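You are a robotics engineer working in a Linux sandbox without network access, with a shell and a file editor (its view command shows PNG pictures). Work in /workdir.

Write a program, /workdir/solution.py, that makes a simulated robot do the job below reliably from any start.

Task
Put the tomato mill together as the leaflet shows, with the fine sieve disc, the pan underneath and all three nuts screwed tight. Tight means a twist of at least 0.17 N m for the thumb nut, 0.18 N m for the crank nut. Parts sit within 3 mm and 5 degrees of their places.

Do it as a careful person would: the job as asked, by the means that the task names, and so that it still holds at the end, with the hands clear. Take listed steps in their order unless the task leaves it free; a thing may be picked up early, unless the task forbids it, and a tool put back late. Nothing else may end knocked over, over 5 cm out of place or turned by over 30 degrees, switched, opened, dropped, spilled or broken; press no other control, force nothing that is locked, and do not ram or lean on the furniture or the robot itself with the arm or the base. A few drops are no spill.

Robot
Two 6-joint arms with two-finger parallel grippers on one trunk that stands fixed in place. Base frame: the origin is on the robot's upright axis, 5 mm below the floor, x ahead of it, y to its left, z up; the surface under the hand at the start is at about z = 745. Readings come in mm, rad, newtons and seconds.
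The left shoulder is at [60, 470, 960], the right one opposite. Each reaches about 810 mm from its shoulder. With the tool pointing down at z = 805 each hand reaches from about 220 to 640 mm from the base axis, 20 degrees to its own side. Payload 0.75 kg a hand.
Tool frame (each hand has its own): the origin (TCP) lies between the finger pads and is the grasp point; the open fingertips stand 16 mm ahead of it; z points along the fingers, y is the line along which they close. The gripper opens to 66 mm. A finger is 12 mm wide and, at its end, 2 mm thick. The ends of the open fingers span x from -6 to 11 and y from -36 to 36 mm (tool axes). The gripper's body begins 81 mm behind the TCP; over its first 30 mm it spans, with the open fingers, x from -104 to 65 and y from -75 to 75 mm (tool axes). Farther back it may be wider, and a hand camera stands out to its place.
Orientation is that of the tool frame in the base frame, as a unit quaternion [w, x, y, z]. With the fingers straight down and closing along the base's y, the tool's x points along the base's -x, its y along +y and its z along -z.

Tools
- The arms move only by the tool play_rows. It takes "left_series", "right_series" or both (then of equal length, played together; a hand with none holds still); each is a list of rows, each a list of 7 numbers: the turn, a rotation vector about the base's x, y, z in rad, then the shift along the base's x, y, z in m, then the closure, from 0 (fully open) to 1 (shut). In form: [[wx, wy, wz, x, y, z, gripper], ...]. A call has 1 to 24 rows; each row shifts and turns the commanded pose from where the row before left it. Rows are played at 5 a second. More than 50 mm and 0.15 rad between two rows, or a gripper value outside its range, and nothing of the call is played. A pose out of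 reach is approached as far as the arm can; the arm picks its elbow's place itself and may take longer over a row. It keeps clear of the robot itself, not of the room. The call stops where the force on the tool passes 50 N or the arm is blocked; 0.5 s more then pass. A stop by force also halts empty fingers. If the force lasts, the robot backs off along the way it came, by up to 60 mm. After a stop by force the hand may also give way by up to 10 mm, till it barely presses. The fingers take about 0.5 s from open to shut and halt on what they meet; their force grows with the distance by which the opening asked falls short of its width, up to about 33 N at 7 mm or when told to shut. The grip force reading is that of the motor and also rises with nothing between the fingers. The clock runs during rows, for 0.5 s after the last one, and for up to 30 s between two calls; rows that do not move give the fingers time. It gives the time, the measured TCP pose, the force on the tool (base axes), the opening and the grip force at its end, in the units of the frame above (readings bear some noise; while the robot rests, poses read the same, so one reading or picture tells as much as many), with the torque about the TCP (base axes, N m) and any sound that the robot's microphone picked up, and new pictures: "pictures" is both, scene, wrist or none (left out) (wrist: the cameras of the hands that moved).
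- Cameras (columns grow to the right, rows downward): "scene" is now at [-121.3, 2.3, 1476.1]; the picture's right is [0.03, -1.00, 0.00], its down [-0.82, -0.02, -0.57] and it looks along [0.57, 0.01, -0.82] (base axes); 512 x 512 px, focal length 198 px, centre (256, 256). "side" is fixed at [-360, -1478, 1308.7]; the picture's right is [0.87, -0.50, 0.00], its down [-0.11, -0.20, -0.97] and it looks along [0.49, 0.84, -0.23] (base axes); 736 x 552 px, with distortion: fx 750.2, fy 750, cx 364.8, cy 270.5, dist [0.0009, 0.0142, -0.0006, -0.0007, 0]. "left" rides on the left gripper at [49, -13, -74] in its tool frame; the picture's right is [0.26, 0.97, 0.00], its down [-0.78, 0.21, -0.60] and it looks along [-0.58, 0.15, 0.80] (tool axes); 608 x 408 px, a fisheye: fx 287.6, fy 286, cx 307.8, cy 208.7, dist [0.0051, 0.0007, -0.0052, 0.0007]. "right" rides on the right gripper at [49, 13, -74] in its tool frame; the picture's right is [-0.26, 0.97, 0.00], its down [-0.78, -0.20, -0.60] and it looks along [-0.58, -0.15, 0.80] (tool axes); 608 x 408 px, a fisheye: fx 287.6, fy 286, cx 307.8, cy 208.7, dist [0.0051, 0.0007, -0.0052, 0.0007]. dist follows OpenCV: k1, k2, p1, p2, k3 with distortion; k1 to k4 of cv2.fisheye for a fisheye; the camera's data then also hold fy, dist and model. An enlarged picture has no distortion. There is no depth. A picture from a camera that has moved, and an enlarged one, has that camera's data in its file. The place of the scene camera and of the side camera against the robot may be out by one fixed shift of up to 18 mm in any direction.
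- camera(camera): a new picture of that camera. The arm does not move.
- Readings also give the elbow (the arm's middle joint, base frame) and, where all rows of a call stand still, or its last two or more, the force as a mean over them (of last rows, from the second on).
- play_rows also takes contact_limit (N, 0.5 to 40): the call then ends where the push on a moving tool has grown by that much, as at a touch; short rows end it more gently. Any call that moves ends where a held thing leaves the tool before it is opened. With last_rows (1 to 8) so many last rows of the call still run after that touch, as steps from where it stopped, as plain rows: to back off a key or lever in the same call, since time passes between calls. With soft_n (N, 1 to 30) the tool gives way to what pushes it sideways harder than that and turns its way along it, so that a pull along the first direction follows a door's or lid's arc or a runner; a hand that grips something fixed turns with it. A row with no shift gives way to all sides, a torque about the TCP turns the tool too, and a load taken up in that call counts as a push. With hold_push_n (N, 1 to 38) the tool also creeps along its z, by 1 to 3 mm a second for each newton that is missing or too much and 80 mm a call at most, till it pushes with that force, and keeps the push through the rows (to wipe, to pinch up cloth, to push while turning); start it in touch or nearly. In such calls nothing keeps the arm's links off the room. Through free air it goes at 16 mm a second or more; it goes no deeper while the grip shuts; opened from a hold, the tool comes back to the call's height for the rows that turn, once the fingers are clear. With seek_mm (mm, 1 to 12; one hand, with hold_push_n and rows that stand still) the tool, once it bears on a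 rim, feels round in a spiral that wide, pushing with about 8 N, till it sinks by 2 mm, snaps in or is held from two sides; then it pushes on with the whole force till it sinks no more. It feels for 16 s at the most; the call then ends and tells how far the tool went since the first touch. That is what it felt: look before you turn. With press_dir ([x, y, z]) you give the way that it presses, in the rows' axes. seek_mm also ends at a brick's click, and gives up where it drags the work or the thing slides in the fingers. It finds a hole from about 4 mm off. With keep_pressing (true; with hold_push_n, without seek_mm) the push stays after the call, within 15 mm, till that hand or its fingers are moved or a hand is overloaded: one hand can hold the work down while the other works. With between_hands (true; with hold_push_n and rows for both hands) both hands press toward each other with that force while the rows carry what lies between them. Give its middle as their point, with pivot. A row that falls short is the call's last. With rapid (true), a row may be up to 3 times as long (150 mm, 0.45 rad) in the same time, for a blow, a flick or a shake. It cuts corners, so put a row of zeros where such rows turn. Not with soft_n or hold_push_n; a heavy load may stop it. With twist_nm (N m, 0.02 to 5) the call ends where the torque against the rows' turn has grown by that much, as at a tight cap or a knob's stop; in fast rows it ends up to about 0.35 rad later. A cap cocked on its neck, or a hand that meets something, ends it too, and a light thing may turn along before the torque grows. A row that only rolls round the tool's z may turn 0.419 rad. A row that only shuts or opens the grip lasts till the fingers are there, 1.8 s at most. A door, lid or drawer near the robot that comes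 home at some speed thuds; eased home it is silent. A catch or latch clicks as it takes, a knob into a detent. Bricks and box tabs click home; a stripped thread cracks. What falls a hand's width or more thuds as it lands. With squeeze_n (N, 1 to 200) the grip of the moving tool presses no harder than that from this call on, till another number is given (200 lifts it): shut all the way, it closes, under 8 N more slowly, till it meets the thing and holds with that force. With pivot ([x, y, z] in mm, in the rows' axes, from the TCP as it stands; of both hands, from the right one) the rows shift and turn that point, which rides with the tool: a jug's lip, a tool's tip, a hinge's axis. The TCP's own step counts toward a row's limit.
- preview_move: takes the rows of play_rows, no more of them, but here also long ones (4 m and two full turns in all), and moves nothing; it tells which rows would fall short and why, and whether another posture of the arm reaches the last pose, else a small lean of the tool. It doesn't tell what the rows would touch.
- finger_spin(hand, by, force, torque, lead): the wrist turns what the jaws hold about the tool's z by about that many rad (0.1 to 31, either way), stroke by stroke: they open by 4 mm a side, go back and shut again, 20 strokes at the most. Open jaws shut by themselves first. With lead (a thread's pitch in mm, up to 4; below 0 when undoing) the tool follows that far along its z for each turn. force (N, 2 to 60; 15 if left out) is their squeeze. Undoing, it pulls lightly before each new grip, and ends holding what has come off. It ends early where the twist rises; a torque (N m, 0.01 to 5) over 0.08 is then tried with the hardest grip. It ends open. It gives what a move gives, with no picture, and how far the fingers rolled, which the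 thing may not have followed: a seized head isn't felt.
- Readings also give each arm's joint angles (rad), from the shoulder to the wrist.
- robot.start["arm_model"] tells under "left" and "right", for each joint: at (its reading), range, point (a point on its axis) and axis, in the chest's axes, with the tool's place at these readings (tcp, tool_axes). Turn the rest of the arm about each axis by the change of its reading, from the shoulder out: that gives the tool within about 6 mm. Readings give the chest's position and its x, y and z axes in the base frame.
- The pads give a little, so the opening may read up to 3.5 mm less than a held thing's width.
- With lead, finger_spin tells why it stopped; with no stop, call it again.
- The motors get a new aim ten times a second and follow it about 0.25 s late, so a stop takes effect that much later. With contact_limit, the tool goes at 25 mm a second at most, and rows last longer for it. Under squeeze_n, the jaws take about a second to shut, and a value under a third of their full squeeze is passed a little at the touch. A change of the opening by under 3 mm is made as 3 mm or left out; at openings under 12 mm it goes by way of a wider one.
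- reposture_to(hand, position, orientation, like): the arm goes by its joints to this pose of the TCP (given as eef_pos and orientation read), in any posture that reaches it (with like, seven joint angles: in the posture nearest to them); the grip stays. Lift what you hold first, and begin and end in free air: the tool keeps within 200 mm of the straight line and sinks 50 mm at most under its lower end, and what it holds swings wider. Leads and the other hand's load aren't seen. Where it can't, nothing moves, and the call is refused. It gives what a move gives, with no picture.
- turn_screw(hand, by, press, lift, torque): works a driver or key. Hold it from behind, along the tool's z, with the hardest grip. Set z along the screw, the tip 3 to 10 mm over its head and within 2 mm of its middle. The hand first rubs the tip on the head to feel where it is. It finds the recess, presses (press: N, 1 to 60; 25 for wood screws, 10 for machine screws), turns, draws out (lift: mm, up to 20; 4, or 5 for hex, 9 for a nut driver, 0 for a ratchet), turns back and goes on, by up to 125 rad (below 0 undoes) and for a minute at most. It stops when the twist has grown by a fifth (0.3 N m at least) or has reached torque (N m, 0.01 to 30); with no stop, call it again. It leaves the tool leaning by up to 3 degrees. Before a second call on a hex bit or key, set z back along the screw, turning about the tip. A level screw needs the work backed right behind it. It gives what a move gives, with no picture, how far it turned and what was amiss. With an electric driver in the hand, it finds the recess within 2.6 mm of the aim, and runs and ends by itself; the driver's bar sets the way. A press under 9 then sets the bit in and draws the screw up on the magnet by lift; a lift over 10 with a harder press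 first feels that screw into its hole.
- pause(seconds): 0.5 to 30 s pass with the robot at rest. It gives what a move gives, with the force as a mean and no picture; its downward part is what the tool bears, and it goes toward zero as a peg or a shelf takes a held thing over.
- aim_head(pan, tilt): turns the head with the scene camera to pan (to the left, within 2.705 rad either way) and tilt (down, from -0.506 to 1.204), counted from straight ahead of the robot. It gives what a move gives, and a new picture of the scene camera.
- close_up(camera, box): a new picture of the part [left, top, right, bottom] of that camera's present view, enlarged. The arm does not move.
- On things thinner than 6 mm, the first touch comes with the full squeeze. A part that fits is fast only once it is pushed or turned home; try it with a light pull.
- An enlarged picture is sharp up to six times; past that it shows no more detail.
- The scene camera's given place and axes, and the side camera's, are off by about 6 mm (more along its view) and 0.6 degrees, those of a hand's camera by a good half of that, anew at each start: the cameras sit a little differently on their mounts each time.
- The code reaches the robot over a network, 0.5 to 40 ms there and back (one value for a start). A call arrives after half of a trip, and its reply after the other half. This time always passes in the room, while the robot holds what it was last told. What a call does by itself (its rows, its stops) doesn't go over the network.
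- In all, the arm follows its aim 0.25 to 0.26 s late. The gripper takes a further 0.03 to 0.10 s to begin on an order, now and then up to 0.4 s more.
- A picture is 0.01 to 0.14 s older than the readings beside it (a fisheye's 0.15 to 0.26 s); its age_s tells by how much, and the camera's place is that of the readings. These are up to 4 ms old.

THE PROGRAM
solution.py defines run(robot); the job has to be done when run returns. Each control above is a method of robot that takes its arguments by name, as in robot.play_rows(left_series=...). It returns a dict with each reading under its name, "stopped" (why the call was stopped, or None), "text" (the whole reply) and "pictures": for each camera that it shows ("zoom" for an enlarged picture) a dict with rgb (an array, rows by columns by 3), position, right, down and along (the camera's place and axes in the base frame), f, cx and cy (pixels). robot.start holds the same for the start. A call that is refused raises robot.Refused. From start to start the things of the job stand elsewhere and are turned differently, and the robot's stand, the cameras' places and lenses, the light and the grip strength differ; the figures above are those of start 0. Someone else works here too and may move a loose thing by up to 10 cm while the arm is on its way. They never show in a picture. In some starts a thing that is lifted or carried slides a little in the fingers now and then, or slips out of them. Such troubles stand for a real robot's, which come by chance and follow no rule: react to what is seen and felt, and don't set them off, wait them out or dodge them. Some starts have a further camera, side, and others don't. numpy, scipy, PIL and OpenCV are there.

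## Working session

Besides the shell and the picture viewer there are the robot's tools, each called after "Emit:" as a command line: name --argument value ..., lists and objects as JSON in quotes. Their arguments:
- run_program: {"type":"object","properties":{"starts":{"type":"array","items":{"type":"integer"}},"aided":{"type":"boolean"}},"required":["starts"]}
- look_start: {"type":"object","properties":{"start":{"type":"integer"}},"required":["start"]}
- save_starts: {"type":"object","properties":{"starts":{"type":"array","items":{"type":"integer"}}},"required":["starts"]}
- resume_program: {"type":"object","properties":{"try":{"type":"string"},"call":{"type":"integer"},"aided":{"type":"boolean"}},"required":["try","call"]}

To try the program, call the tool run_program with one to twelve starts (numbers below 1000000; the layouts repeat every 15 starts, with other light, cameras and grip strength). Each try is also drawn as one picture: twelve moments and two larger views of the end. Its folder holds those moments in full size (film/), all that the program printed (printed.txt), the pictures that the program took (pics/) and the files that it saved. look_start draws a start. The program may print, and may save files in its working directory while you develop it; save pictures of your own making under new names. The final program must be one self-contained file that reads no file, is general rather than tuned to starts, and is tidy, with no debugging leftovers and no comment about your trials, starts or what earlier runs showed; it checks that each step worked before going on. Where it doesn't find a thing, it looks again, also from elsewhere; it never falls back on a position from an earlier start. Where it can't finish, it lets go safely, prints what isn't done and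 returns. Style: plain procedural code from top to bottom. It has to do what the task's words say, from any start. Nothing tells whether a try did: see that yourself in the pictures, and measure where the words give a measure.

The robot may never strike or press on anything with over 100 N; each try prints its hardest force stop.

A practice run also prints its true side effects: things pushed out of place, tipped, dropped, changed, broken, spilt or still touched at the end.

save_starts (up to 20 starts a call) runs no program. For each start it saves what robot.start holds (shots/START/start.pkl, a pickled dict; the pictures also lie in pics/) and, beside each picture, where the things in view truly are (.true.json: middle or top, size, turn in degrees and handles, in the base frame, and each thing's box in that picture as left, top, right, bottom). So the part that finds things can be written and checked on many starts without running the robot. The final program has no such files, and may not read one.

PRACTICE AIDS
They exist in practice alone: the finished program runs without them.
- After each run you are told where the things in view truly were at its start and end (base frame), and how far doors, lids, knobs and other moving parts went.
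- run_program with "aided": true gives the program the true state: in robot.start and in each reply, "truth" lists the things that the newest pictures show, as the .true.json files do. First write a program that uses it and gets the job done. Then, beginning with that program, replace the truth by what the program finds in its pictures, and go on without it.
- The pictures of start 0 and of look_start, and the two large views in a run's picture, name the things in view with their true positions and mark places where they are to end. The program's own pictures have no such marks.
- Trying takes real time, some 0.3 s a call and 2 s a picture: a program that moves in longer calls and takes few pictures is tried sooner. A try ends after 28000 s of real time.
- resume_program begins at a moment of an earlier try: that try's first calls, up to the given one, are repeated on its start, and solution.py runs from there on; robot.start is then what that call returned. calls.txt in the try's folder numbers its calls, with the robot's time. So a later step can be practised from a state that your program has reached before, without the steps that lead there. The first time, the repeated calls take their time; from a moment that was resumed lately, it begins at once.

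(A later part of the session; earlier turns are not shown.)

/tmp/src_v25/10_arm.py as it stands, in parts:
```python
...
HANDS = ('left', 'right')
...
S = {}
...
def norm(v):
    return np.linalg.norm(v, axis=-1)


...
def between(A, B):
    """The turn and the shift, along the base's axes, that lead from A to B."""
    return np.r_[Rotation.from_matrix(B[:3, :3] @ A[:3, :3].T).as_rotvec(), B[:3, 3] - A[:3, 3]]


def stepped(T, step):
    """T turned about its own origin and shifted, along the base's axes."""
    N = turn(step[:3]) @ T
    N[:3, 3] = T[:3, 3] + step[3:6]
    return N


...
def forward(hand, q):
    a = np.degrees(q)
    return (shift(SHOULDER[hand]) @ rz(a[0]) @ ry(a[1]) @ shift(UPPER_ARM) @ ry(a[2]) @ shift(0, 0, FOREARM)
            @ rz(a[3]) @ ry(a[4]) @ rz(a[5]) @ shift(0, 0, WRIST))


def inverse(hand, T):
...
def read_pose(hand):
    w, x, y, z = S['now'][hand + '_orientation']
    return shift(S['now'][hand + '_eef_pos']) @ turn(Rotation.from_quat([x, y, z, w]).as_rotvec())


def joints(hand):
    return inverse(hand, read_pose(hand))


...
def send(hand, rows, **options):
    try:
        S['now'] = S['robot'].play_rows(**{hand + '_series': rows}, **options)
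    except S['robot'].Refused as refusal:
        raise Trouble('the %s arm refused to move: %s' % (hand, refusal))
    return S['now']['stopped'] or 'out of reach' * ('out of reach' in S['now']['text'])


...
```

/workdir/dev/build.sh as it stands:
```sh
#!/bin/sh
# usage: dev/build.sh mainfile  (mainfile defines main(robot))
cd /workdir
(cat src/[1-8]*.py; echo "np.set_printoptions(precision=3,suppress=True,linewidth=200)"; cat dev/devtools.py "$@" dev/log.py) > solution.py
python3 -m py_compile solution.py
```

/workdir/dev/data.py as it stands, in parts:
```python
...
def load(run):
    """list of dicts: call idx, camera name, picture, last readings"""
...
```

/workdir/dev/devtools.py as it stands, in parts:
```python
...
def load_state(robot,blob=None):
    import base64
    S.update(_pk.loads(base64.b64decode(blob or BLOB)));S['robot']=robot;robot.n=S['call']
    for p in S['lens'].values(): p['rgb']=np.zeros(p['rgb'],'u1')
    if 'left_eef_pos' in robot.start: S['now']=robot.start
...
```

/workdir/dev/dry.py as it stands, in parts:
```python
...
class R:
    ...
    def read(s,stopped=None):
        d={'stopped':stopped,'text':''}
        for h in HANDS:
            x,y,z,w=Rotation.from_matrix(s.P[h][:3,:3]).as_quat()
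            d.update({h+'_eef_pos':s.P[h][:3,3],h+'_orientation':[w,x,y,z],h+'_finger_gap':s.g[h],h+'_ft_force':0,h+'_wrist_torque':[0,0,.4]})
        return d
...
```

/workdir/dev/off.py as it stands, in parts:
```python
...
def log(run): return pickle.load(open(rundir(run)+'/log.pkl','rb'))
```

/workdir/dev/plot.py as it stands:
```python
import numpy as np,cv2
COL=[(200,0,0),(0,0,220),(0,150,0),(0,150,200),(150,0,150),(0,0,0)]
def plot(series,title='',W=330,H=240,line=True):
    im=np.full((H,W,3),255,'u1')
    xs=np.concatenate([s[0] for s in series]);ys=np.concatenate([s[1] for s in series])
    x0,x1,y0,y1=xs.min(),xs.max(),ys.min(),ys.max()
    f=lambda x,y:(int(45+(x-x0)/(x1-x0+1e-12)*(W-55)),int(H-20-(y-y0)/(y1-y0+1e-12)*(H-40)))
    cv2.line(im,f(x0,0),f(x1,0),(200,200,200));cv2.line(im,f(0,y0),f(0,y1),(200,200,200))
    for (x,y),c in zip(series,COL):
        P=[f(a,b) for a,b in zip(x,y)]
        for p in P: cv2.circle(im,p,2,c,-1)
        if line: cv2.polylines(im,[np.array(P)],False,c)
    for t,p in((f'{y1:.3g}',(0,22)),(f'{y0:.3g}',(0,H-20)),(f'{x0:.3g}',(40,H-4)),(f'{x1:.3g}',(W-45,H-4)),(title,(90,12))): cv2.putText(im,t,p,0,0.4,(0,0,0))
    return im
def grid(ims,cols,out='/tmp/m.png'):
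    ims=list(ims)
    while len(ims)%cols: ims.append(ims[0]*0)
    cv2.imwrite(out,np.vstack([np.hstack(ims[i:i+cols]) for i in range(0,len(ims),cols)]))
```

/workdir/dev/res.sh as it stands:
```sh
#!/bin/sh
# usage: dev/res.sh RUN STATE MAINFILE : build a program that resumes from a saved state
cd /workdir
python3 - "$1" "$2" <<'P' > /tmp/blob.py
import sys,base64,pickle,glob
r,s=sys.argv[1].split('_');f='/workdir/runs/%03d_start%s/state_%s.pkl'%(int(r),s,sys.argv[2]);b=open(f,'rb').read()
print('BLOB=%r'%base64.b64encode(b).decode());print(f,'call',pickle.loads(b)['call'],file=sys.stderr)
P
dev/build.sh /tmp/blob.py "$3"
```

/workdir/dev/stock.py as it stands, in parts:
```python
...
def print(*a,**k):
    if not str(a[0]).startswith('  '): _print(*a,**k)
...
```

View /workdir/runs/026_start9/film.png

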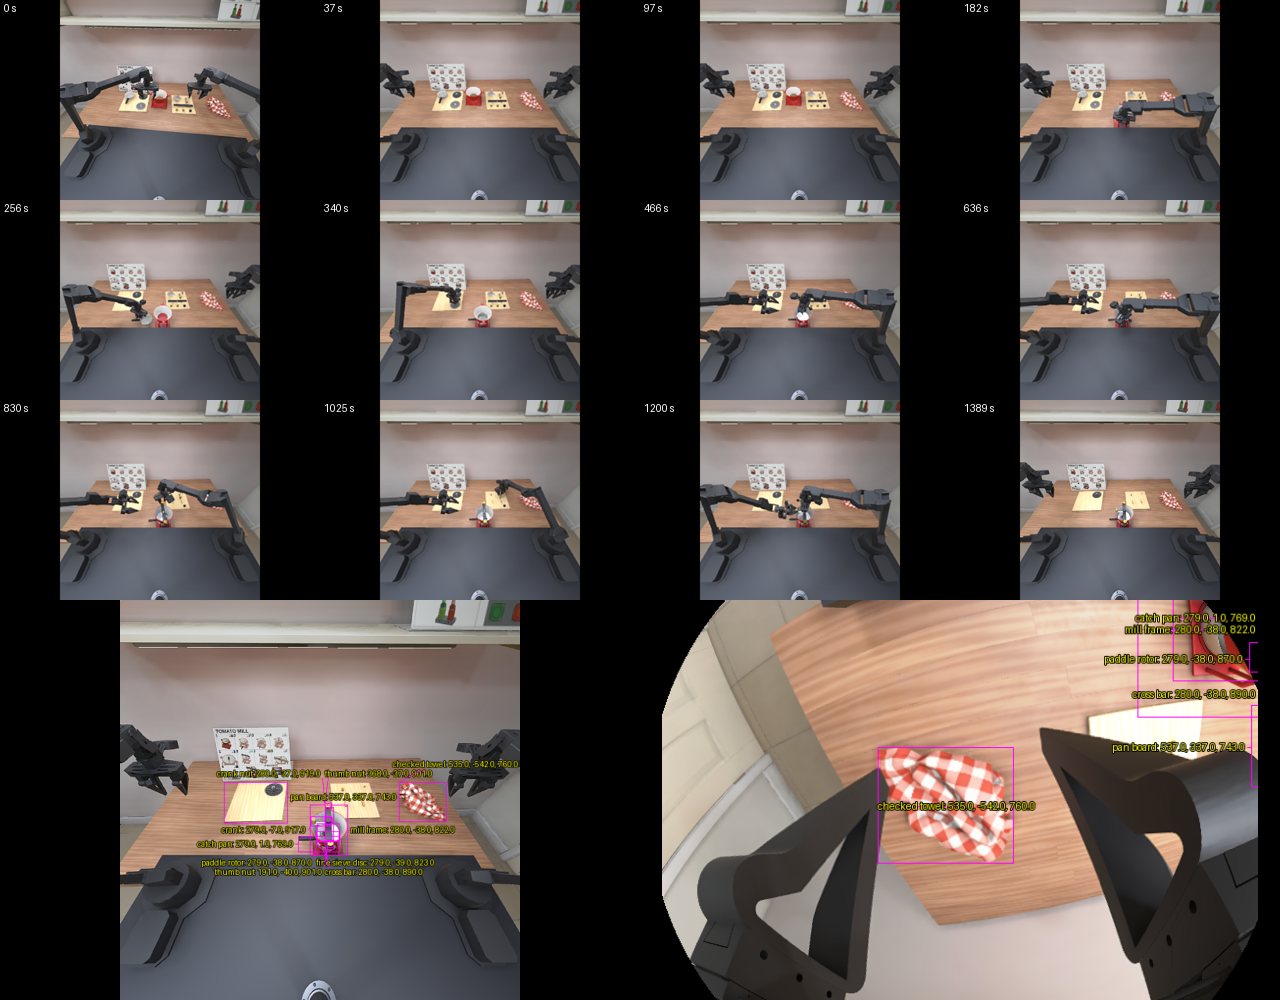

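```bash
cd /workdir; ls runs/026_start9 | grep -v '^v_' | tr '\n' ' '; for s in 8; do echo "== $s"; cut -c1-150 runs/026_start$s/out.txt | tail -n +18; done; echo == 12; cut -c1-150 runs/026_start12/out.txt | tail -n +18 | head -48
```

```text
calls.txt film film.png log.pkl out.txt pics printed.txt solution.py state_0.pkl state_1.pkl state_2.pkl state_3.pkl state_4.pkl state_5.pkl state_6.pkl state_7.pkl state_8.pkl state_9.pkl state_end.pkl state_set5.pkl state_set6.pkl state_set9.pkl trace.txt views.pkl == 8
98   see frame [38] 0.71 [286.3 -38.4 733.8 yaw -92.2 tilt -0.0 -0.0]
103   see pan [39] 0.65 [616.6 339.1 745.1 yaw -2.7 tilt -0.0 -0.0]
105   see pan [40] 0.77 [616.9 339.1 745.3 yaw -2.8 tilt -0.0 -0.1]
105   see pan [39, 40] 0.7 [616.8 339.1 745.4 yaw -2.7 tilt -0.0 -0.1]
114 Trying again, as the left arm stopped: stopped in row 6 (left hand): the held thing left the tool; the commanded pose is now the measured one.
117   see frame [41] 0.71 [286.3 -38.4 733.8 yaw -92.2 tilt -0.0 -0.1]
123   search pan [(0.77, [614, 340]), (0.42, [479, -85]), (0.4, [763, 430])]
123   search pan [(0.69, [624, 345]), (0.42, [488, -87]), (0.41, [776, 437])]
128   see pan [48] 0.19 [631.4 351.1 745.0 yaw -7.3 tilt -0.0 -0.0]
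128 Trying again, as the pan is not where it was expected.
134   see frame [49] 0.71 [286.3 -38.3 733.8 yaw -92.2 tilt -0.0 -0.1]
139   see pan [50] 0.17 [640.8 351.4 733.8 yaw -8.8 tilt 0.0 -0.0]
139 Trying again, as the pan is not where it was expected.
145   see frame [51] 0.71 [286.3 -38.3 733.8 yaw -92.2 tilt -0.0 -0.1]
151   search pan [(0.79, [557, 313]), (0.42, [479, -85]), (0.41, [763, 430])]
151   search pan [(0.69, [567, 318]), (0.41, [488, -87]), (0.41, [776, 437])]
156   see pan [58] 0.72 [557.3 313.7 745.1 yaw -2.2 tilt -0.0 -0.1]
158   see pan [59] 0.6 [557.8 313.9 745.0 yaw -1.9 tilt -0.1 -0.1]
158   see pan [58, 59] 0.61 [557.4 313.8 745.1 yaw -2.0 tilt -0.1 -0.1]
178   lowered -0.4 [0.7 0.7] 2
187   see frame [60] 0.64 [286.6 -38.4 733.6 yaw -92.4 tilt -0.0 -0.0]
191   see pan [61] 0.89 [292.4 106.4 734.3 yaw -91.8 tilt -0.0 0.0]
193   see pan [62] 0.83 [292.3 106.2 734.5 yaw -91.8 tilt -0.1 0.2]
193   see pan [61, 62] 0.87 [292.4 106.4 734.7 yaw -91.8 tilt -0.1 0.2]
214    TRUE mill frame [275.0, -162.0, 819.0] 266.0 0 [734.0, 904.0]
214    TRUE catch pan [281.0, -3.0, 757.0] 269.0 0 [734.0, 779.0]
214    TRUE pan board [557.0, 270.0, 740.0] -2.0 0 [734.0, 745.0]
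215   see frame [63] 0.16 [286.2 -40.0 733.6 yaw -89.1 tilt -0.0 -0.0]
215 Trying again, as the frame is not where it was expected.
215 Giving up, as a step failed again and again. Not done: pan, fine sieve disc, rotor, spring, cross bar, first thumb nut, second thumb nut, crank, k
220 real 420 cpu 104
== 12
102   see frame [38] 0.73 [293.8 -40.4 747.1 yaw -92.0 tilt 0.0 0.0]
107   see pan [39] 0.74 [662.9 417.7 758.2 yaw -3.6 tilt -0.0 -0.0]
109   see pan [40] 0.83 [663.1 417.5 757.9 yaw -3.6 tilt 0.0 -0.1]
109   see pan [39, 40] 0.79 [663.0 417.6 757.8 yaw -3.6 tilt -0.0 -0.1]
137   rub at 2.5
138   lowered 2.3 [-0.8  0.3] 4
147   see frame [41] 0.68 [292.8 -41.1 747.4 yaw -91.9 tilt 0.0 0.0]
151   see pan [42] 0.8 [299.4 106.8 747.4 yaw -91.2 tilt -0.0 0.1]
153   see pan [43] 0.1 [299.4 104.7 747.4 yaw -91.2 tilt -0.0 0.1]
153 Trying again, as the pan is not where it was expected.
159   see frame [44] 0.73 [293.6 -40.5 747.4 yaw -92.0 tilt 0.0 0.1]
165   search pan [(0.83, [360, 122]), (0.44, [361, 307]), (0.43, [739, 191])]
165   search pan [(0.8, [368, 125]), (0.48, [366, 310]), (0.42, [384, 125])]
170   see pan [51] 0.48 [364.9 122.8 758.4 yaw -91.1 tilt 0.0 0.0]
172   see pan [52] 0.52 [365.3 122.9 758.4 yaw -91.0 tilt 0.0 0.1]
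172   see pan [51, 52] 0.51 [365.1 122.9 758.4 yaw -91.1 tilt 0.0 0.1]
189   rub at 11.3
198   lowered 11.6 [-2.1  5.3] 12
207   see frame [53] 0.68 [292.8 -41.2 747.5 yaw -92.0 tilt 0.0 0.1]
211   see pan [54] 0.78 [302.0 98.5 747.6 yaw -91.9 tilt -0.0 0.1]
213   see pan [55] 0.88 [302.0 99.1 748.0 yaw -91.9 tilt -0.0 0.3]
213   see pan [54, 55] 0.88 [302.0 98.9 748.1 yaw -91.9 tilt -0.0 0.3]
235    TRUE mill frame [292.0, -42.0, 833.0] 268.0 0 [748.0, 919.0]
235    TRUE catch pan [290.0, -2.0, 779.0] 268.0 0 [757.0, 802.0]
235    TRUE pan board [604.0, 345.0, 753.0] -4.0 0 [748.0, 758.0]
236   see frame [56] 0.64 [293.0 -41.0 747.4 yaw -92.0 tilt 0.1 0.0]
237   see pan [57] 0.86 [-0.2 -4.2 10.2 yaw 0.1 tilt -0.3 -0.2]
237 FITTED pan [-0.2 -4.2 10.2 yaw 0.1 tilt -0.3 -0.2] [ 4.2 -0.3 -1.1]
237 Trying again, as the pan does not sit in its place.
243   see frame [58] 0.73 [293.5 -40.5 747.5 yaw -92.0 tilt 0.1 0.1]
248   see frame [59] 0.72 [292.9 -41.9 747.7 yaw -92.0 tilt 0.1 0.1]
252   see pan [60] 0.86 [-0.8 -4.2 10.0 yaw 0.1 tilt -0.2 -0.2]
254   see pan [61] 0.76 [-0.8 -4.2 10.0 yaw 0.1 tilt -0.2 -0.2]
254   see pan [60, 61] 0.81 [-0.9 -4.2 10.1 yaw 0.1 tilt -0.2 -0.2]
277    TRUE mill frame [292.0, -42.0, 833.0] 268.0 0 [748.0, 919.0]
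277    TRUE catch pan [294.0, -4.0, 779.0] 267.0 0 [757.0, 802.0]
277    TRUE pan board [604.0, 345.0, 753.0] -4.0 0 [748.0, 758.0]
278   see frame [62] 0.66 [292.7 -41.3 747.7 yaw -92.0 tilt 0.1 0.0]
279   see pan [63] 0.85 [1.1 0.1 10.3 yaw -0.3 tilt -0.3 -0.2]
279 FITTED pan [1.1 0.1 10.3 yaw -0.3 tilt -0.3 -0.2] [-0.1  1.1 -1.2]
285   see disc [64] 0.82 [524.7 278.9 758.1 yaw 0.1 tilt 0.0 0.0]
287   see disc [65] 0.89 [524.9 278.8 757.7 yaw 0.2 tilt 0.0 0.0]
287   see disc [64, 65] 0.9 [524.9 278.9 757.6 yaw 0.2 tilt 0.0 0.0]
297   held disc [66] 0.81 0.84 [-1.0 -0.6 -0.7 yaw -0.0 tilt -0.4 0.1] 16.2
298   see frame [67] 0.84 [290.2 -43.9 747.8 yaw -92.0 tilt 0.1 0.0]
300   held disc [68] 0.87 0.87 [0.2 0.3 0.1 yaw 0.0 tilt 0.4 0.2] 16.2
305   lowered 0.8 [-2.2 -1.2] 2
310   see frame [69] 0.73 [292.4 -41.4 748.1 yaw -92.0 tilt 0.1 0.1]
```

```bash
cd /workdir && cat dev/trace.py; python3 dev/trace.py runs/026_start8 left 105 116; python3 dev/trace.py runs/026_start8 left 193 213; echo; grep -n "see pan\|FITTED pan" runs/026_start9/out.txt | tail -3
```

```text
import sys,pickle
exec(open('src/10_arm.py').read())
np.set_printoptions(precision=1,suppress=True,linewidth=200,floatmode='fixed')
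run,h,a,b=sys.argv[1],sys.argv[2],int(sys.argv[3]),int(sys.argv[4])
L=pickle.load(open(run+'/log.pkl','rb'))
def pose(r): S['now']=r;return read_pose(h)
P=pose(L[0][2])
for i,(n,kw,r) in enumerate(L):
    if h+'_eef_pos' not in r: continue
    T=pose(r)
    if a<=i<=b and (h+'_series' in kw or n!='play_rows'):
        C=P
        for row in kw.get(h+'_series',[]): C=stepped(C,np.array(row[:6])*[1,1,1,1000,1000,1000])
        print(i,len(kw.get(h+'_series',[])),'dc',np.round((inverse(h,C)-inverse(h,P))*1000).astype(int),'dq',np.round((inverse(h,T)-inverse(h,P))*1000).astype(int),T[:3,3],'F',r[h+'_ft_force'],r[h+'_wrist_torque'][2],r[h+'_finger_gap'],r['stopped'] or '')
    P=T
106 2 dc [0 0 0 0 0 0] dq [-3  1  3  2 -3 -1] [565.1 361.1 801.9] F [-4.1, 1.9, 2.0] 0.03 18.3 
107 3 dc [  2  44   8   7 -52   1] dq [  0  44   0   3 -43   2] [566.2 361.1 779.2] F [0.8, 0.0, 3.9] 0.1 18.3 
108 1 dc [ 2  0 -2  2  9 -1] dq [ 0  1  2 10 -4 -1] [566.4 363.0 778.1] F [-0.4, -0.1, 2.8] 0.02 18.3 
109 1 dc [ 1  0 -8 -5  9  0] dq [ 2  1 -2 -9 15  0] [563.7 363.2 777.8] F [-9.1, 2.6, 3.0] -0.07 18.3 
110 1 dc [ 0  0 -9  3  1  0] dq [ 0  1 -2  5  0  0] [564.6 363.9 778.1] F [-10.0, 2.2, 2.5] 0.07 18.3 
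111 1 dc [ -1 -35  24  -4 -22   0] dq [  0  -9   9  -3 -16   1] [566.0 363.0 780.3] F [15.2, -3.6, -4.7] -0.02 18.3 
112 2 dc [0 0 0 0 0 0] dq [-1 -5  7  2  0 -2] [564.6 363.0 781.1] F [5.6, -0.9, 0.2] 0.0 2.6 
113 2 dc [0 0 0 0 0 0] dq [ 1  0  0 -2 -1  1] [564.9 362.9 781.1] F [11.3, -3.3, 0.2] 0.07 2.6 
114 8 dc [  0 -95 -25   5 114  -9] dq [  0 -64 -19   1  77  -6] [566.2 362.9 818.8] F [4.8, -1.1, 0.8] -0.03 0.0 stopped in row 6 (left hand): the held thing left the tool; the commanded pose is now the measured one
115 9 dc [   0 -130 -473    7  617  -26] dq [  -1 -108 -521    9  646  -22] [ 567.5  365.0 1027.2] F [-17.0, 3.2, -6.1] 0.01 0.0 
116 13 dc [ 190 -963 1163   58 -103 1285] dq [ 199 -949 1139   37  -82 1288] [ 295.7  481.2 1058.6] F [7.8, -1.1, 4.3] 0.04 0.0 
194 2 dc [0 0 0 0 0 0] dq [  0   3   1 -12  -1  14] [290.9 224.9 796.6] F [1.7, -0.8, 3.4] -0.11 31.9 
195 4 dc [  2  74   9 -77 -76  89] dq [  1  72  11 -72 -80  90] [290.0 223.6 772.3] F [1.9, -0.9, 4.2] -0.1 31.9 
196 1 dc [  0   0  -5   5   7 -11] dq [  0   1   0   0   2 -13] [289.4 223.8 772.0] F [-1.8, 1.2, 1.3] 0.14 31.9 
197 2 dc [0 0 0 0 0 0] dq [ 1  0 -1 -5  8  7] [288.3 223.8 772.4] F [-0.6, 0.4, 2.0] -0.05 17.4 
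198 2 dc [0 0 0 0 0 0] dq [0 0 0 0 0 0] [288.3 223.8 772.4] F [-1.5, 0.1, 1.8] -0.05 17.1 
199 5 dc [  72   53   56 -531  -32  590] dq [  70   55   48 -524  -41  586] [286.0 210.9 760.7] F [0.5, -1.1, 3.2] -0.02 14.2 
200 8 dc [-149   64 -155  116  -16 -269] dq [-108   62 -130  109  -16 -267] [292.8 167.0 757.1] F [-4.4, 12.5, 4.3] 0.15 14.2 
201 17 dc [-216   61 -323  628  211 -801] dq [-196   70 -332  638  231 -794] [299.2 104.3 778.2] F [-4.3, 17.2, 4.2] 0.1 14.2 
202 8 dc [-29  14 -32  -1   1 -20] dq [-47  25 -48  -7   5 -16] [288.7  81.0 778.7] F [-3.8, 13.4, 4.4] 0.08 14.2 
203 2 dc [  5 -27  14   5  -6   4] dq [ 0  1  0  0 -1  0] [288.7  81.0 778.4] F [7.9, -5.3, -6.0] 0.16 14.2 
204 2 dc [ 4 -7  8  3 -5  3] dq [-5 -3  4  9 -7 -2] [288.0  80.5 778.7] F [8.1, -7.6, -7.8] 0.1 14.2 
205 2 dc [ 7 -5  6 -6  0  3] dq [-2 -9  7 -6 -2  6] [286.4  80.2 781.2] F [6.4, -8.0, -8.1] 0.01 14.2 
206 1 dc [10  0  2  2  2 -3] dq [ 0  0  1 -3  0  7] [286.0  80.3 781.1] F [5.6, -9.1, -8.9] -0.05 14.2 
207 1 dc [ 9  0  2  4  1 -6] dq [ 6 -2  0  3  4 -8] [288.4  82.4 781.9] F [5.0, -7.2, -7.3] 0.12 13.9 
208 1 dc [ 3  0  4  4 -8 -4] dq [ 4 -3  7  2 -6 -1] [289.8  84.6 781.6] F [6.0, -10.7, -6.5] 0.01 13.9 
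209 1 dc [-3  0  3  6 -7 -7] dq [  1  -3   9  -2 -13   3] [290.0  85.1 781.2] F [5.8, -10.6, -6.6] -0.02 13.9 
210 1 dc [-15   6  -3 -14  -1  21] dq [-12   0   0  -3  -3   8] [285.3  81.8 781.1] F [5.1, -7.4, -4.4] -0.09 14.2 
211 2 dc [0 0 0 0 0 0] dq [ 0  0 -1  0  0 -1] [285.2  81.6 781.2] F [3.5, -6.2, -4.4] 0.03 26.1 
212 2 dc [0 0 0 0 0 0] dq [0 0 0 0 0 0] [285.2  81.6 781.2] F [4.0, -5.2, -3.8] 0.05 60.0 
213 9 dc [  70 -192  173  -20   33   97] dq [  66 -185  154  -17   38   87] [283.4 127.0 822.5] F [5.6, -7.4, -5.5] 0.02 60.0 

31:170   see pan [46, 47] 0.89 [278.8 117.3 739.7 yaw -86.3 tilt -0.1 0.2]
36:193   see pan [49] 0.88 [-1.3 -0.1 9.9 yaw 1.4 tilt 0.0 -0.3]
37:193 FITTED pan [-1.3 -0.1 9.9 yaw 1.4 tilt 0.0 -0.3] [ 0.2 -1.3 -1. ]
```

```bash
cd /workdir && cut -c1-130 runs/026_start12/out.txt | tail -n +66 | head -12; python3 dev/trace.py runs/026_start12 right 320 337; ls runs/026_start12/film
```

```text
311   see disc [70] 0.89 [1.2 -0.2 78.4 yaw 46.0 tilt -0.1 -0.2]
311 FITTED disc [1.2 -0.2 78.4 yaw 46.0 tilt -0.1 -0.2] [ 0.2  1.2 -0.5]
317   see frame [71] 0.74 [293.4 -40.2 747.6 yaw -92.0 tilt 0.1 -0.1]
322   see rotor [72] 0.68 [615.6 -139.2 761.3 yaw -1.4 tilt -0.1 0.1]
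324   see rotor [73] 0.7 [615.3 -139.6 760.9 yaw -1.5 tilt -0.1 0.0]
324   see rotor [72, 73] 0.74 [615.6 -139.4 760.6 yaw -1.6 tilt -0.1 0.1]
335 Trying again, as the right arm stopped: stopped in row 3 (right hand): the force on the tool passed its limit at 50 N (the rea
336 Trying again, as the right arm stopped: stopped in row 3 (right hand): the force on the tool passed its limit at 50 N (the rea
337 Trying again, as the right arm stopped: stopped in row 4 (right hand): the force on the tool passed its limit at 50 N (the rea
338 Trying again, as the right arm stopped: stopped in row 4 (right hand): the force on the tool passed its limit at 50 N (the rea
338 Giving up, as a step failed again and again. Not done: rotor, spring, cross bar, first thumb nut, second thumb nut, crank, kno
339 While clearing away, the right arm stopped: stopped in row 4 (right hand): the force on the tool passed its limit at 50 N (the
320 5 dc [ -3 108  84   1 -70  -1] dq [  -2   80  142   -3 -101    5] [ 608.7 -136.9  899.0] F [-19.5, -12.3, -2.0] 0.01 66.0 
321 1 dc [0 0 0 0 0 0] dq [0 0 0 0 0 0] [ 608.7 -136.9  899.1] F [-19.3, -12.2, -3.3] 0.04 66.0 
323 5 dc [  -1   24  104   -8 -129   18] dq [  -1   22   95   -7 -127   15] [ 611.6 -135.6  859.1] F [1.7, 0.7, 3.1] -0.03 66.0 
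325 2 dc [0 0 0 0 0 0] dq [ 0  4 -4  1  4 -1] [ 611.3 -135.6  857.7] F [-7.3, -4.1, 1.9] 0.02 27.0 
326 3 dc [  1  -7  50  -3 -67   5] dq [  0   0  31  -1 -51   5] [ 613.4 -133.6  850.2] F [2.7, 0.8, 3.2] -0.02 27.0 
327 1 dc [  1   1  18  -2 -13   1] dq [  0  -3  40  -4 -30  -1] [ 610.8 -135.7  839.8] F [6.2, 4.2, 2.2] -0.08 27.0 
328 1 dc [ 1  0 -5  2  2  1] dq [ 0  2 -1  1  3  0] [ 610.2 -135.9  838.5] F [-11.2, -8.5, 0.3] 0.05 27.0 
329 1 dc [ 1 -1 -5  0  3  1] dq [ 0 -2  5 -2 -7  1] [ 610.5 -135.6  838.3] F [5.8, 3.3, 0.3] -0.04 27.0 
330 1 dc [ 0 -1 -5  3  5  1] dq [ 1  1 -4  1  7  1] [ 609.6 -135.1  838.5] F [-12.9, -8.0, -1.2] 0.08 27.0 
331 1 dc [-1 -1 -4  1  2  0] dq [ 0  0 -9  0  6 -2] [ 610.4 -134.7  841.2] F [-12.6, -9.9, -1.7] 0.04 27.0 
332 2 dc [0 0 0 0 0 0] dq [-1 -2  3  0 -2 -1] [ 610.6 -135.5  841.1] F [-5.3, -4.5, -1.1] 0.01 11.5 
333 2 dc [0 0 0 0 0 0] dq [-1  1 -1  1 -2  3] [ 611.3 -135.6  841.0] F [10.0, 5.5, 1.1] -0.03 11.3 
334 8 dc [  0 -61 -57   3 111  -9] dq [  0 -22 -55   7 116  -9] [ 605.4 -139.7  867.3] F [4.0, 2.9, -10.9] 0.06 11.3 
335 8 dc [   2 -249   -8   -5   80    4] dq [-1 -4 23  1  6 -1] [ 600.8 -143.4  861.4] F [-11.0, -7.4, -3.9] 0.06 11.3 stopped in row 3 (right hand): the force on the tool passed its limit at 50 N (the readings are from after the stop); the commanded pose is now the measured one
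336 8 dc [   4 -206 -152   -6  166   -1] dq [ 0 -1 28  0  2  0] [ 595.1 -147.1  852.2] F [7.8, 5.6, -1.7] -0.03 11.3 stopped in row 3 (right hand): the force on the tool passed its limit at 50 N (the readings are from after the stop); the commanded pose is now the measured one
337 8 dc [   4 -215 -172   -6  194   -2] dq [ 1 -3  4 -3 31  3] [ 589.6 -151.0  851.1] F [5.6, 4.2, -1.4] -0.03 11.3 stopped in row 4 (right hand): the force on the tool passed its limit at 50 N (the readings are from after the stop); the commanded pose is now the measured one
00_0s.png
01_19s.png
02_37s.png
03_60s.png
04_128s.png
05_163s.png
06_197s.png
07_250s.png
08_324s.png
09_385s.png
10_430s.png
11_507s.png
```

```bash
cd /workdir && sed -i "s/T\[:3,3\],'F'/T[:3,3],'q12',inverse(h,T)[1:3].round(2).tolist(),'F'/; s/r\['stopped'\] or ''/(r['stopped'] or '')[:60]/" dev/trace.py; python3 dev/trace.py runs/026_start12 right 333 341; for s in 9 13 10; do n=$(grep -m1 "held rotor" runs/026_start$s/out.txt | cut -d' ' -f1); python3 dev/trace.py runs/026_start$s right $((n-7)) $((n-4)); done; python3 - <<'E'
import pickle
L=pickle.load(open('/workdir/runs/026_start12/log.pkl','rb'))
print(L[335][2].get('text','')[:900])
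import cv2,numpy as np
a=[cv2.imread('/workdir/runs/026_start12/film/'+f) for f in ('11_507s.png',)]
print(a[0].shape)
E
```

```text
333 2 dc [0 0 0 0 0 0] dq [-1  1 -1  1 -2  3] [ 611.3 -135.6  841.0] q12 [0.97, 0.77] F [10.0, 5.5, 1.1] -0.03 11.3 
334 8 dc [  0 -61 -57   3 111  -9] dq [  0 -22 -55   7 116  -9] [ 605.4 -139.7  867.3] q12 [0.95, 0.71] F [4.0, 2.9, -10.9] 0.06 11.3 
335 8 dc [   2 -249   -8   -5   80    4] dq [-1 -4 23  1  6 -1] [ 600.8 -143.4  861.4] q12 [0.95, 0.74] F [-11.0, -7.4, -3.9] 0.06 11.3 stopped in row 3 (right hand): the force on the tool passed 
336 8 dc [   4 -206 -152   -6  166   -1] dq [ 0 -1 28  0  2  0] [ 595.1 -147.1  852.2] q12 [0.95, 0.76] F [7.8, 5.6, -1.7] -0.03 11.3 stopped in row 3 (right hand): the force on the tool passed 
337 8 dc [   4 -215 -172   -6  194   -2] dq [ 1 -3  4 -3 31  3] [ 589.6 -151.0  851.1] q12 [0.95, 0.77] F [5.6, 4.2, -1.4] -0.03 11.3 stopped in row 4 (right hand): the force on the tool passed 
338 7 dc [   3 -181 -144   -2  193   -4] dq [  0  -2 -21   3  66  -8] [ 583.1 -155.6  856.8] q12 [0.94, 0.75] F [1.6, 0.5, -1.3] 0.01 11.3 stopped in row 4 (right hand): the force on the tool passed 
339 7 dc [   3 -164 -148   -3  187   -3] dq [ -1   0 -23   2  70  -3] [ 576.3 -160.5  862.7] q12 [0.94, 0.72] F [-13.6, -8.9, -4.4] 0.04 11.3 stopped in row 4 (right hand): the force on the tool passed 
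340 6 dc [   3 -146 -152   -3  180   -2] dq [  1   0 -52  -4  78  -2] [ 573.0 -163.0  877.6] q12 [0.94, 0.67] F [1.4, 1.1, -0.5] -0.01 11.3 stopped in row 4 (right hand): the force on the tool passed 
341 6 dc [   3 -188  -68   -5   97   -1] dq [ 0 -3  4  0 32 -4] [ 567.4 -167.2  877.3] q12 [0.94, 0.68] F [7.3, 5.4, -0.6] -0.01 11.3 stopped in row 4 (right hand): the force on the tool passed 
253 2 dc [0 0 0 0 0 0] dq [0 0 0 0 0 0] [ 607.2 -139.2  828.5] q12 [0.99, 0.76] F [-5.7, -3.1, 0.3] -0.02 10.6 
254 8 dc [  0 -82 -67  -1 117   5] dq [  0 -47 -60  -2 118  -3] [ 604.5 -141.8  872.9] q12 [0.95, 0.7] F [7.8, 4.9, -7.0] 0.02 10.6 
255 7 dc [  -1 -246  -11    0   67    3] dq [  -3 -161 -177    5  147    2] [ 606.8 -141.7 1030.7] q12 [0.79, 0.52] F [3.3, 0.8, -6.1] 0.0 10.6 
256 12 dc [ 553 -529  873   -1 -156    4] dq [ 555 -549  860   -3 -145    9] [ 286.2  -33.9 1033.3] q12 [0.24, 1.38] F [7.4, 13.3, 0.2] 0.02 10.6 
319 2 dc [0 0 0 0 0 0] dq [ 0  0 -1  0  0  0] [ 603.9 -102.0  839.8] q12 [1.0, 0.74] F [-9.1, -7.5, 1.6] -0.03 10.9 
320 8 dc [  2 -71 -91   1 129  -1] dq [  0 -26 -98  -3 135   0] [ 602.9 -103.0  883.0] q12 [0.97, 0.64] F [5.7, 4.9, -8.1] 0.03 10.9 
321 7 dc [   0 -246   14   -2   31    0] dq [   1 -179 -119   -2   91    1] [ 603.7 -102.6 1039.0] q12 [0.79, 0.52] F [3.0, 2.4, -6.1] 0.0 10.9 
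322 12 dc [ 491 -572  922   11 -141   -7] dq [ 490 -590  897   13 -117   -4] [ 290.0  -31.0 1043.2] q12 [0.2, 1.42] F [7.5, 12.9, 1.1] -0.04 10.9 
215 2 dc [0 0 0 0 0 0] dq [ 0 -1  0  1  5 -1] [ 637.3 -217.9  837.0] q12 [1.0, 0.7] F [-7.3, -2.8, 0.5] -0.02 10.4 
216 8 dc [ -1 -49 -89   1 132  -6] dq [   1  -27 -103   -1  134    0] [ 636.1 -218.3  883.3] q12 [0.98, 0.6] F [4.4, 1.5, -6.1] -0.05 10.4 
217 7 dc [  -1 -275   50   -1    1    0] dq [   0 -217 -116    3   85   -5] [ 634.0 -218.7 1056.7] q12 [0.76, 0.48] F [-17.8, -8.5, -8.5] -0.01 10.4 
218 14 dc [ 681 -485  816   26  -95 -113] dq [ 675 -478  814   25  -93 -113] [ 282.6  -35.1 1035.8] q12 [0.28, 1.29] F [8.6, 14.1, 3.4] 0.05 10.4 
time_s: 499.9
left_eef_pos: [301.2, 146.7, 990.5]
left_orientation: [0.364, 0.587, 0.63, -0.356]
left_ft_force: [-0.6, -0.3, -0.6]
left_wrist_torque: [-0.01, 0.04, 0.12]
left_finger_gap: 66.0
left_gripper_force: 0.1
left_joint angles: [0.565, -0.084, 0.0, 2.285, 1.442, 0.808, -1.963]
left_elbow: [88.9, 451.9, 1264.0]
right_eef_pos: [600.8, -143.4, 861.4]
right_orientation: [0.15, -0.301, 0.942, -0.022]
right_ft_force: [-11.0, -7.4, -3.9]
right_wrist_torque: [0.11, -0.18, 0.06]
right_finger_gap: 11.3
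right_gripper_force: 22.7
right_joint angles: [0.583, 0.951, 0.0, 0.733, -0.133, 1.183, -0.003]
right_elbow: [293.0, -317.0, 1086.1]
right joints allow a turn about the tool's z of: [2.967, -2.967]
chest position: [0.2, 0.1, 960.1]
chest axes: [[1.0, 0.0, -0.0001], [0.0, 1.0, 0.0], [0.0001, 0.0, 1.0]]
head pan, tilt: [0.0, 0.85]
stops so far: 1, the hardest at 50 N
stopped in row 3 (right han
(400, 640, 3)
```

View /workdir/runs/026_start12/film.png

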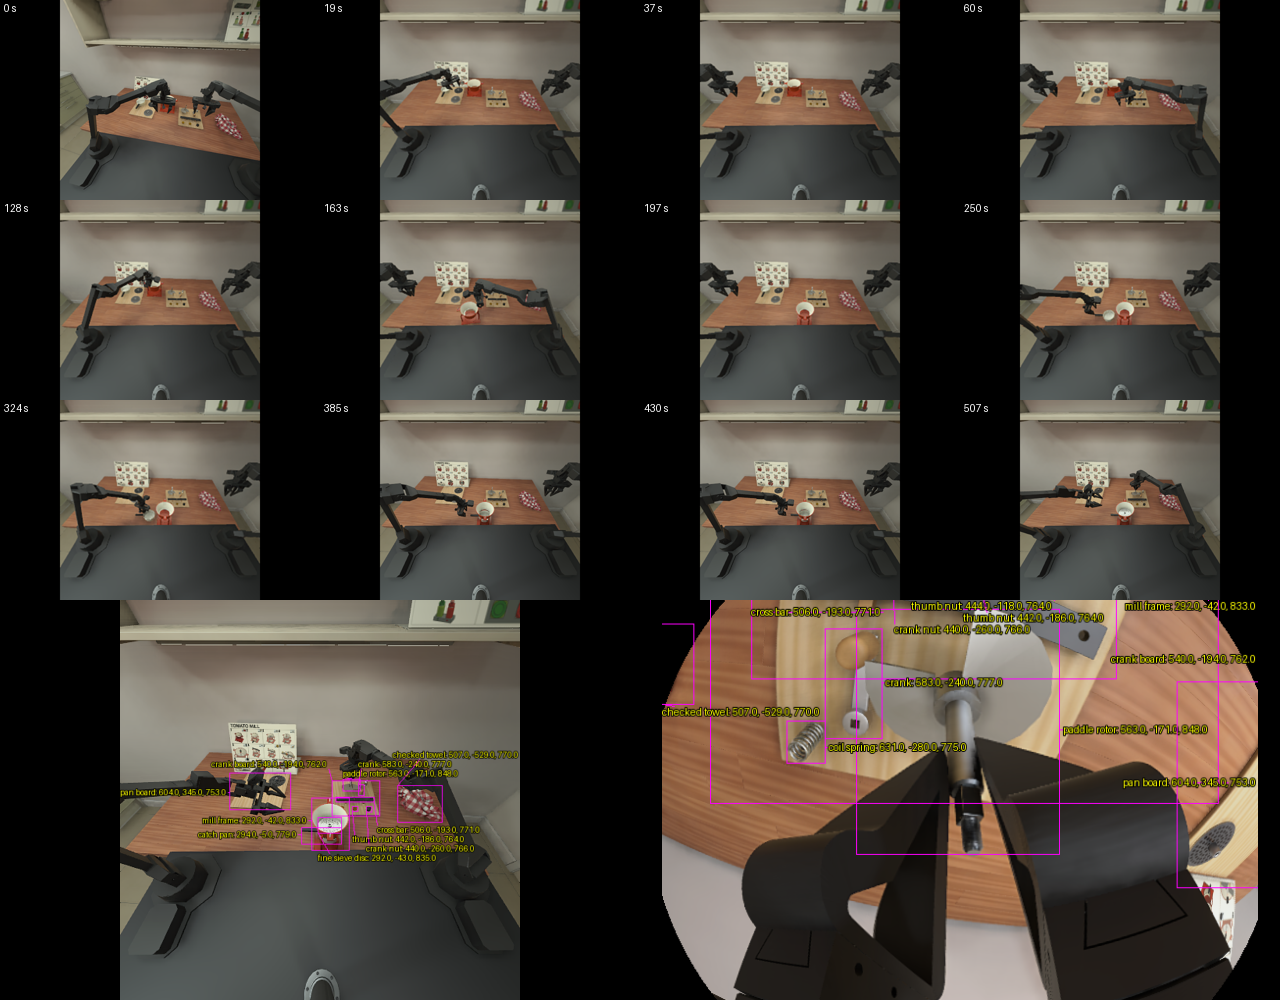

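```bash
cd /workdir && cat > dev/lags.py <<'E'
# shoulder lag per unit load after lifts, per run and hand
exec(open('/workdir/dev/off.py').read())
def series(r,h):
    L=log(r);S['now']=L[0][2];C=P=read_pose(h);out=[]
    for i,(n,kw,rr) in enumerate(L):
        if h+'_eef_pos' not in rr: continue
        S['now']=rr;T=read_pose(h)
        rows=kw.get(h+'_series',[])
        for row in rows: C=stepped(C,np.array(row[:6])*[1,1,1,1000,1000,1000])
        if rows and (rr['stopped'] or 'out of reach' in rr.get('text','')): break
        if rows:
            q=inverse(h,T);out.append((i,q,q-inverse(h,P),inverse(h,C)-q,np.array(rr[h+'_ft_force']),rr[h+'_finger_gap']))
        P=T
    return out
load=lambda q:1.3*np.cos(q[1])+6.6*np.sin(q[1])+3.9*np.sin(q[1]+q[2])
if __name__=='__main__':
  for r in sys.argv[1:]:
    for h in HANDS:
        o=series(r,h)
        print(r,h[0],'up',' '.join('%.1f:%d%s'%(load(q),l[1]*1000,'*'*(g<30)) for i,q,d,l,F,g in sorted(o,key=lambda e:load(e[1])) if d[1]<-.015 and load(q)>8.6),'| down',int(1000*np.median([l[1] for i,q,d,l,F,g in o if d[1]>.03])),'| maxF',int(max(norm(e[4]) for e in o)))
E
python3 dev/lags.py 26_8 26_9 26_10 26_12 26_13 25_4 25_2
```

```text
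26_8 l up  | down 19 | maxF 16
26_8 r up  | down 4 | maxF 16
26_9 l up 9.3:-26 | down 14 | maxF 20
26_9 r up 8.8:-29* 9.0:-49* 9.1:-25* 9.2:-40* 9.4:-60* 9.4:-45 9.6:-37* 10.0:-28* 10.3:-30* | down 5 | maxF 26
26_10 l up 8.6:-10* 8.7:-22* 8.7:-7* 8.9:-14* 9.4:11 9.6:-16 | down 20 | maxF 18
26_10 r up 8.8:-36* 9.2:-3* 9.5:-2* 10.1:-9* 10.2:-17* | down 7 | maxF 27
26_12 l up 8.6:-19* 9.2:-11* 9.3:-37 9.3:-18* 9.4:0 9.7:-20 | down 12 | maxF 21
26_12 r up 9.2:-38 10.0:-35* | down 7 | maxF 23
26_13 l up 8.7:-31* 8.8:-26* 9.4:-36 | down 9 | maxF 20
26_13 r up 9.2:4* 9.3:-29 9.3:-26* 9.4:-31* 9.4:-14* 9.5:-31* 9.5:-14* 10.1:-30* 10.2:-14* | down 8 | maxF 24
25_4 l up 9.5:-18* 9.5:-19* | down 4 | maxF 22
25_4 r up 9.1:1 9.2:-17 9.3:-46* 9.6:-38 10.0:-17 10.1:-14* 10.2:-25* | down 6 | maxF 24
25_2 l up 9.4:7 9.4:-4* 9.4:-28* 9.4:-30 9.4:-32 9.4:4 9.4:-34 9.5:-31 9.5:-35* 9.5:-31 9.5:-33 9.5:-32* 9.5:-33 | down 9 | maxF 22
25_2 r up  | down 3 | maxF 20
```

```bash
cd /workdir && cat > dev/e11.py <<'E'
def main(robot):
    load_state(robot);h='right'
    q0=joints(h);C=q0.copy()
    def go(change,n=1):
        nonlocal C
        rows=[]
        for k in range(n):
            N=C+np.array(change)/1000/n;st=between(forward(h,C),forward(h,N));C=N
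            rows.append(np.r_[st[:3],st[3:]/1000,1].tolist())
        s=send(h,rows)
        print(change[1:3],n,'q',((joints(h)-q0)*1000).astype(int)[[1,2,4]],'lag',((C-joints(h))*1000).astype(int)[[1,2,4]],S['now'][h+'_ft_force'],(s or '')[:20])
        if s: C=joints(h)
    for k in range(12): go([0,-12,-4,0,10,0])
    go([0,120,40,0,-100,0],6)
    for k in range(10): go([0,-12,12,0,0,0])
    go([0,100,-100,0,0,0],6)
    go([0,-200,-50,0,200,0],12)
    go([0,200,50,0,-200,0],12)
E
dev/res.sh 26_12 trouble2_0 dev/e11.py
```

```text
/workdir/runs/026_start12/state_trouble2_0.pkl call 335
```

Emit:
resume_program --try "026_start12" --call 335

```text
start 12: the program ran to its end; ended at 526 s after 26 calls; force stops 1, the hardest at 50 N; side effects: mill rotor is still touched; picture: runs/027_start12/film.png
truly, at the start (base frame, mm): mill frame middle [637.0, 63.0, 833.0], turned -92.0 degrees; catch pan middle [625.0, 417.0, 780.0], turned -94.0 degrees; fine sieve disc middle [526.0, 277.0, 767.0], turned -94.0 degrees; paddle rotor middle [614.0, -142.0, 814.0], turned -92.0 degrees; coil spring middle [634.0, -280.0, 775.0], turned -92.0 degrees; cross bar middle [509.0, -192.0, 771.0], turned -92.0 degrees; crank middle [586.0, -239.0, 777.0], turned -92.0 degrees; thumb nut middle [448.0, -116.0, 764.0], turned -92.0 degrees; thumb nut middle [446.0, -185.0, 764.0], turned -92.0 degrees; crank nut middle [443.0, -258.0, 766.0], turned -92.0 degrees; crank board middle [544.0, -193.0, 762.0], turned -92.0 degrees
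truly, at the end (base frame, mm): mill frame middle [292.0, -42.0, 833.0], turned 178.0 degrees; catch pan middle [294.0, -5.0, 779.0], turned 177.0 degrees; fine sieve disc middle [292.0, -43.0, 835.0], turned -139.0 degrees; paddle rotor middle [603.0, -147.0, 861.0], turned -95.0 degrees; coil spring middle [631.0, -280.0, 775.0], turned -92.0 degrees; cross bar middle [506.0, -193.0, 771.0], turned -92.0 degrees; crank middle [583.0, -240.0, 777.0], turned -92.0 degrees; thumb nut middle [444.0, -118.0, 764.0], turned -92.0 degrees; thumb nut middle [442.0, -186.0, 764.0], turned -92.0 degrees; crank nut middle [440.0, -260.0, 766.0], turned -92.0 degrees; crank board middle [540.0, -194.0, 762.0], turned -92.0 degrees; checked towel middle [507.0, -529.0, 770.0], its own corners [[479.0, -520.0, 749.0], [605.0, -481.0, 749.0], [608.0, -571.0, 749.0], [357.0, -619.0, 749.0]], 23% lying open; pan board middle [604.0, 345.0, 753.0], turned -94.0 degrees; coarse sieve disc middle [674.0, 266.0, 769.0], turned -94.0 degrees
[-12, -4] 1 q [0 0 2] lag [-12  -3   7] [12.3, 7.9, -3.0] 
[-12, -4] 1 q [ 1 -8 20] lag [-25   0   0] [7.5, 5.5, -6.1] 
[-12, -4] 1 q [-1 -3 24] lag [-34  -8   5] [6.5, 4.1, -10.2] 
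[-12, -4] 1 q [-14 -14  35] lag [-33  -1   4] [21.6, 14.0, -5.7] 
[-12, -4] 1 q [-10 -40  64] lag [-49  20 -14] [3.4, 1.4, -9.2] 
[-12, -4] 1 q [-28 -41  65] lag [-43  17  -5] [18.3, 11.6, -5.7] 
[-12, -4] 1 q [-33 -47  80] lag [-50  19 -10] [9.5, 6.8, -7.8] 
[-12, -4] 1 q [-47 -48  83] lag [-48  16  -3] [9.7, 6.3, -9.0] 
[-12, -4] 1 q [-53 -62 103] lag [-54  26 -13] [8.6, 6.5, -8.7] 
[-12, -4] 1 q [-66 -76 118] lag [-53  36 -18] [25.9, 16.5, -3.3] 
[-12, -4] 1 q [-72 -76 126] lag [-59  32 -16] [5.0, 2.6, -10.2] 
[-12, -4] 1 q [-92 -83 133] lag [-51  35 -13] [20.7, 13.9, -3.6] 
[120, 40] 6 q [-29 -14  24] lag [ 5  6 -4] [0.1, 0.7, 0.7] 
[-12, 12] 1 q [-31   5  16] lag [-4 -1  3] [4.4, 3.3, -1.4] 
[-12, 12] 1 q [-30   4  17] lag [-17  11   2] [10.3, 7.6, -3.0] 
[-12, 12] 1 q [-31  14  19] lag [-28  13   0] [17.6, 11.7, -5.3] 
[-12, 12] 1 q [-32  24  16] lag [-39  15   3] [22.0, 15.4, -6.5] 
[-12, 12] 1 q [-44  38  18] lag [-39  13   1] [24.0, 15.8, -5.4] 
[-12, 12] 1 q [-56  50  18] lag [-39  13   1] [22.1, 15.9, -7.3] 
[-12, 12] 1 q [-69  64  17] lag [-38  11   2] [23.5, 14.5, -6.1] 
[-12, 12] 1 q [-80  72  18] lag [-39  15   1] [23.1, 15.0, -6.1] 
[-12, 12] 1 q [-92  82  23] lag [-39  17  -3] [22.6, 14.9, -5.8] 
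[-12, 12] 1 q [-108  104   19] lag [-35   7   0] [23.6, 14.6, -4.8] 
[100, -100] 6 q [-44  15  22] lag [ 0 -3 -2] [-18.8, -11.7, -4.0] 
[-200, -50] 12 q [-182  -79  242] lag [-61  41 -22] [8.1, 6.5, -7.4] 
[200, 50] 12 q [-52  15  10] lag [ 8 -3  9] [1.2, 1.1, 1.3] 
real 24 cpu 1
```

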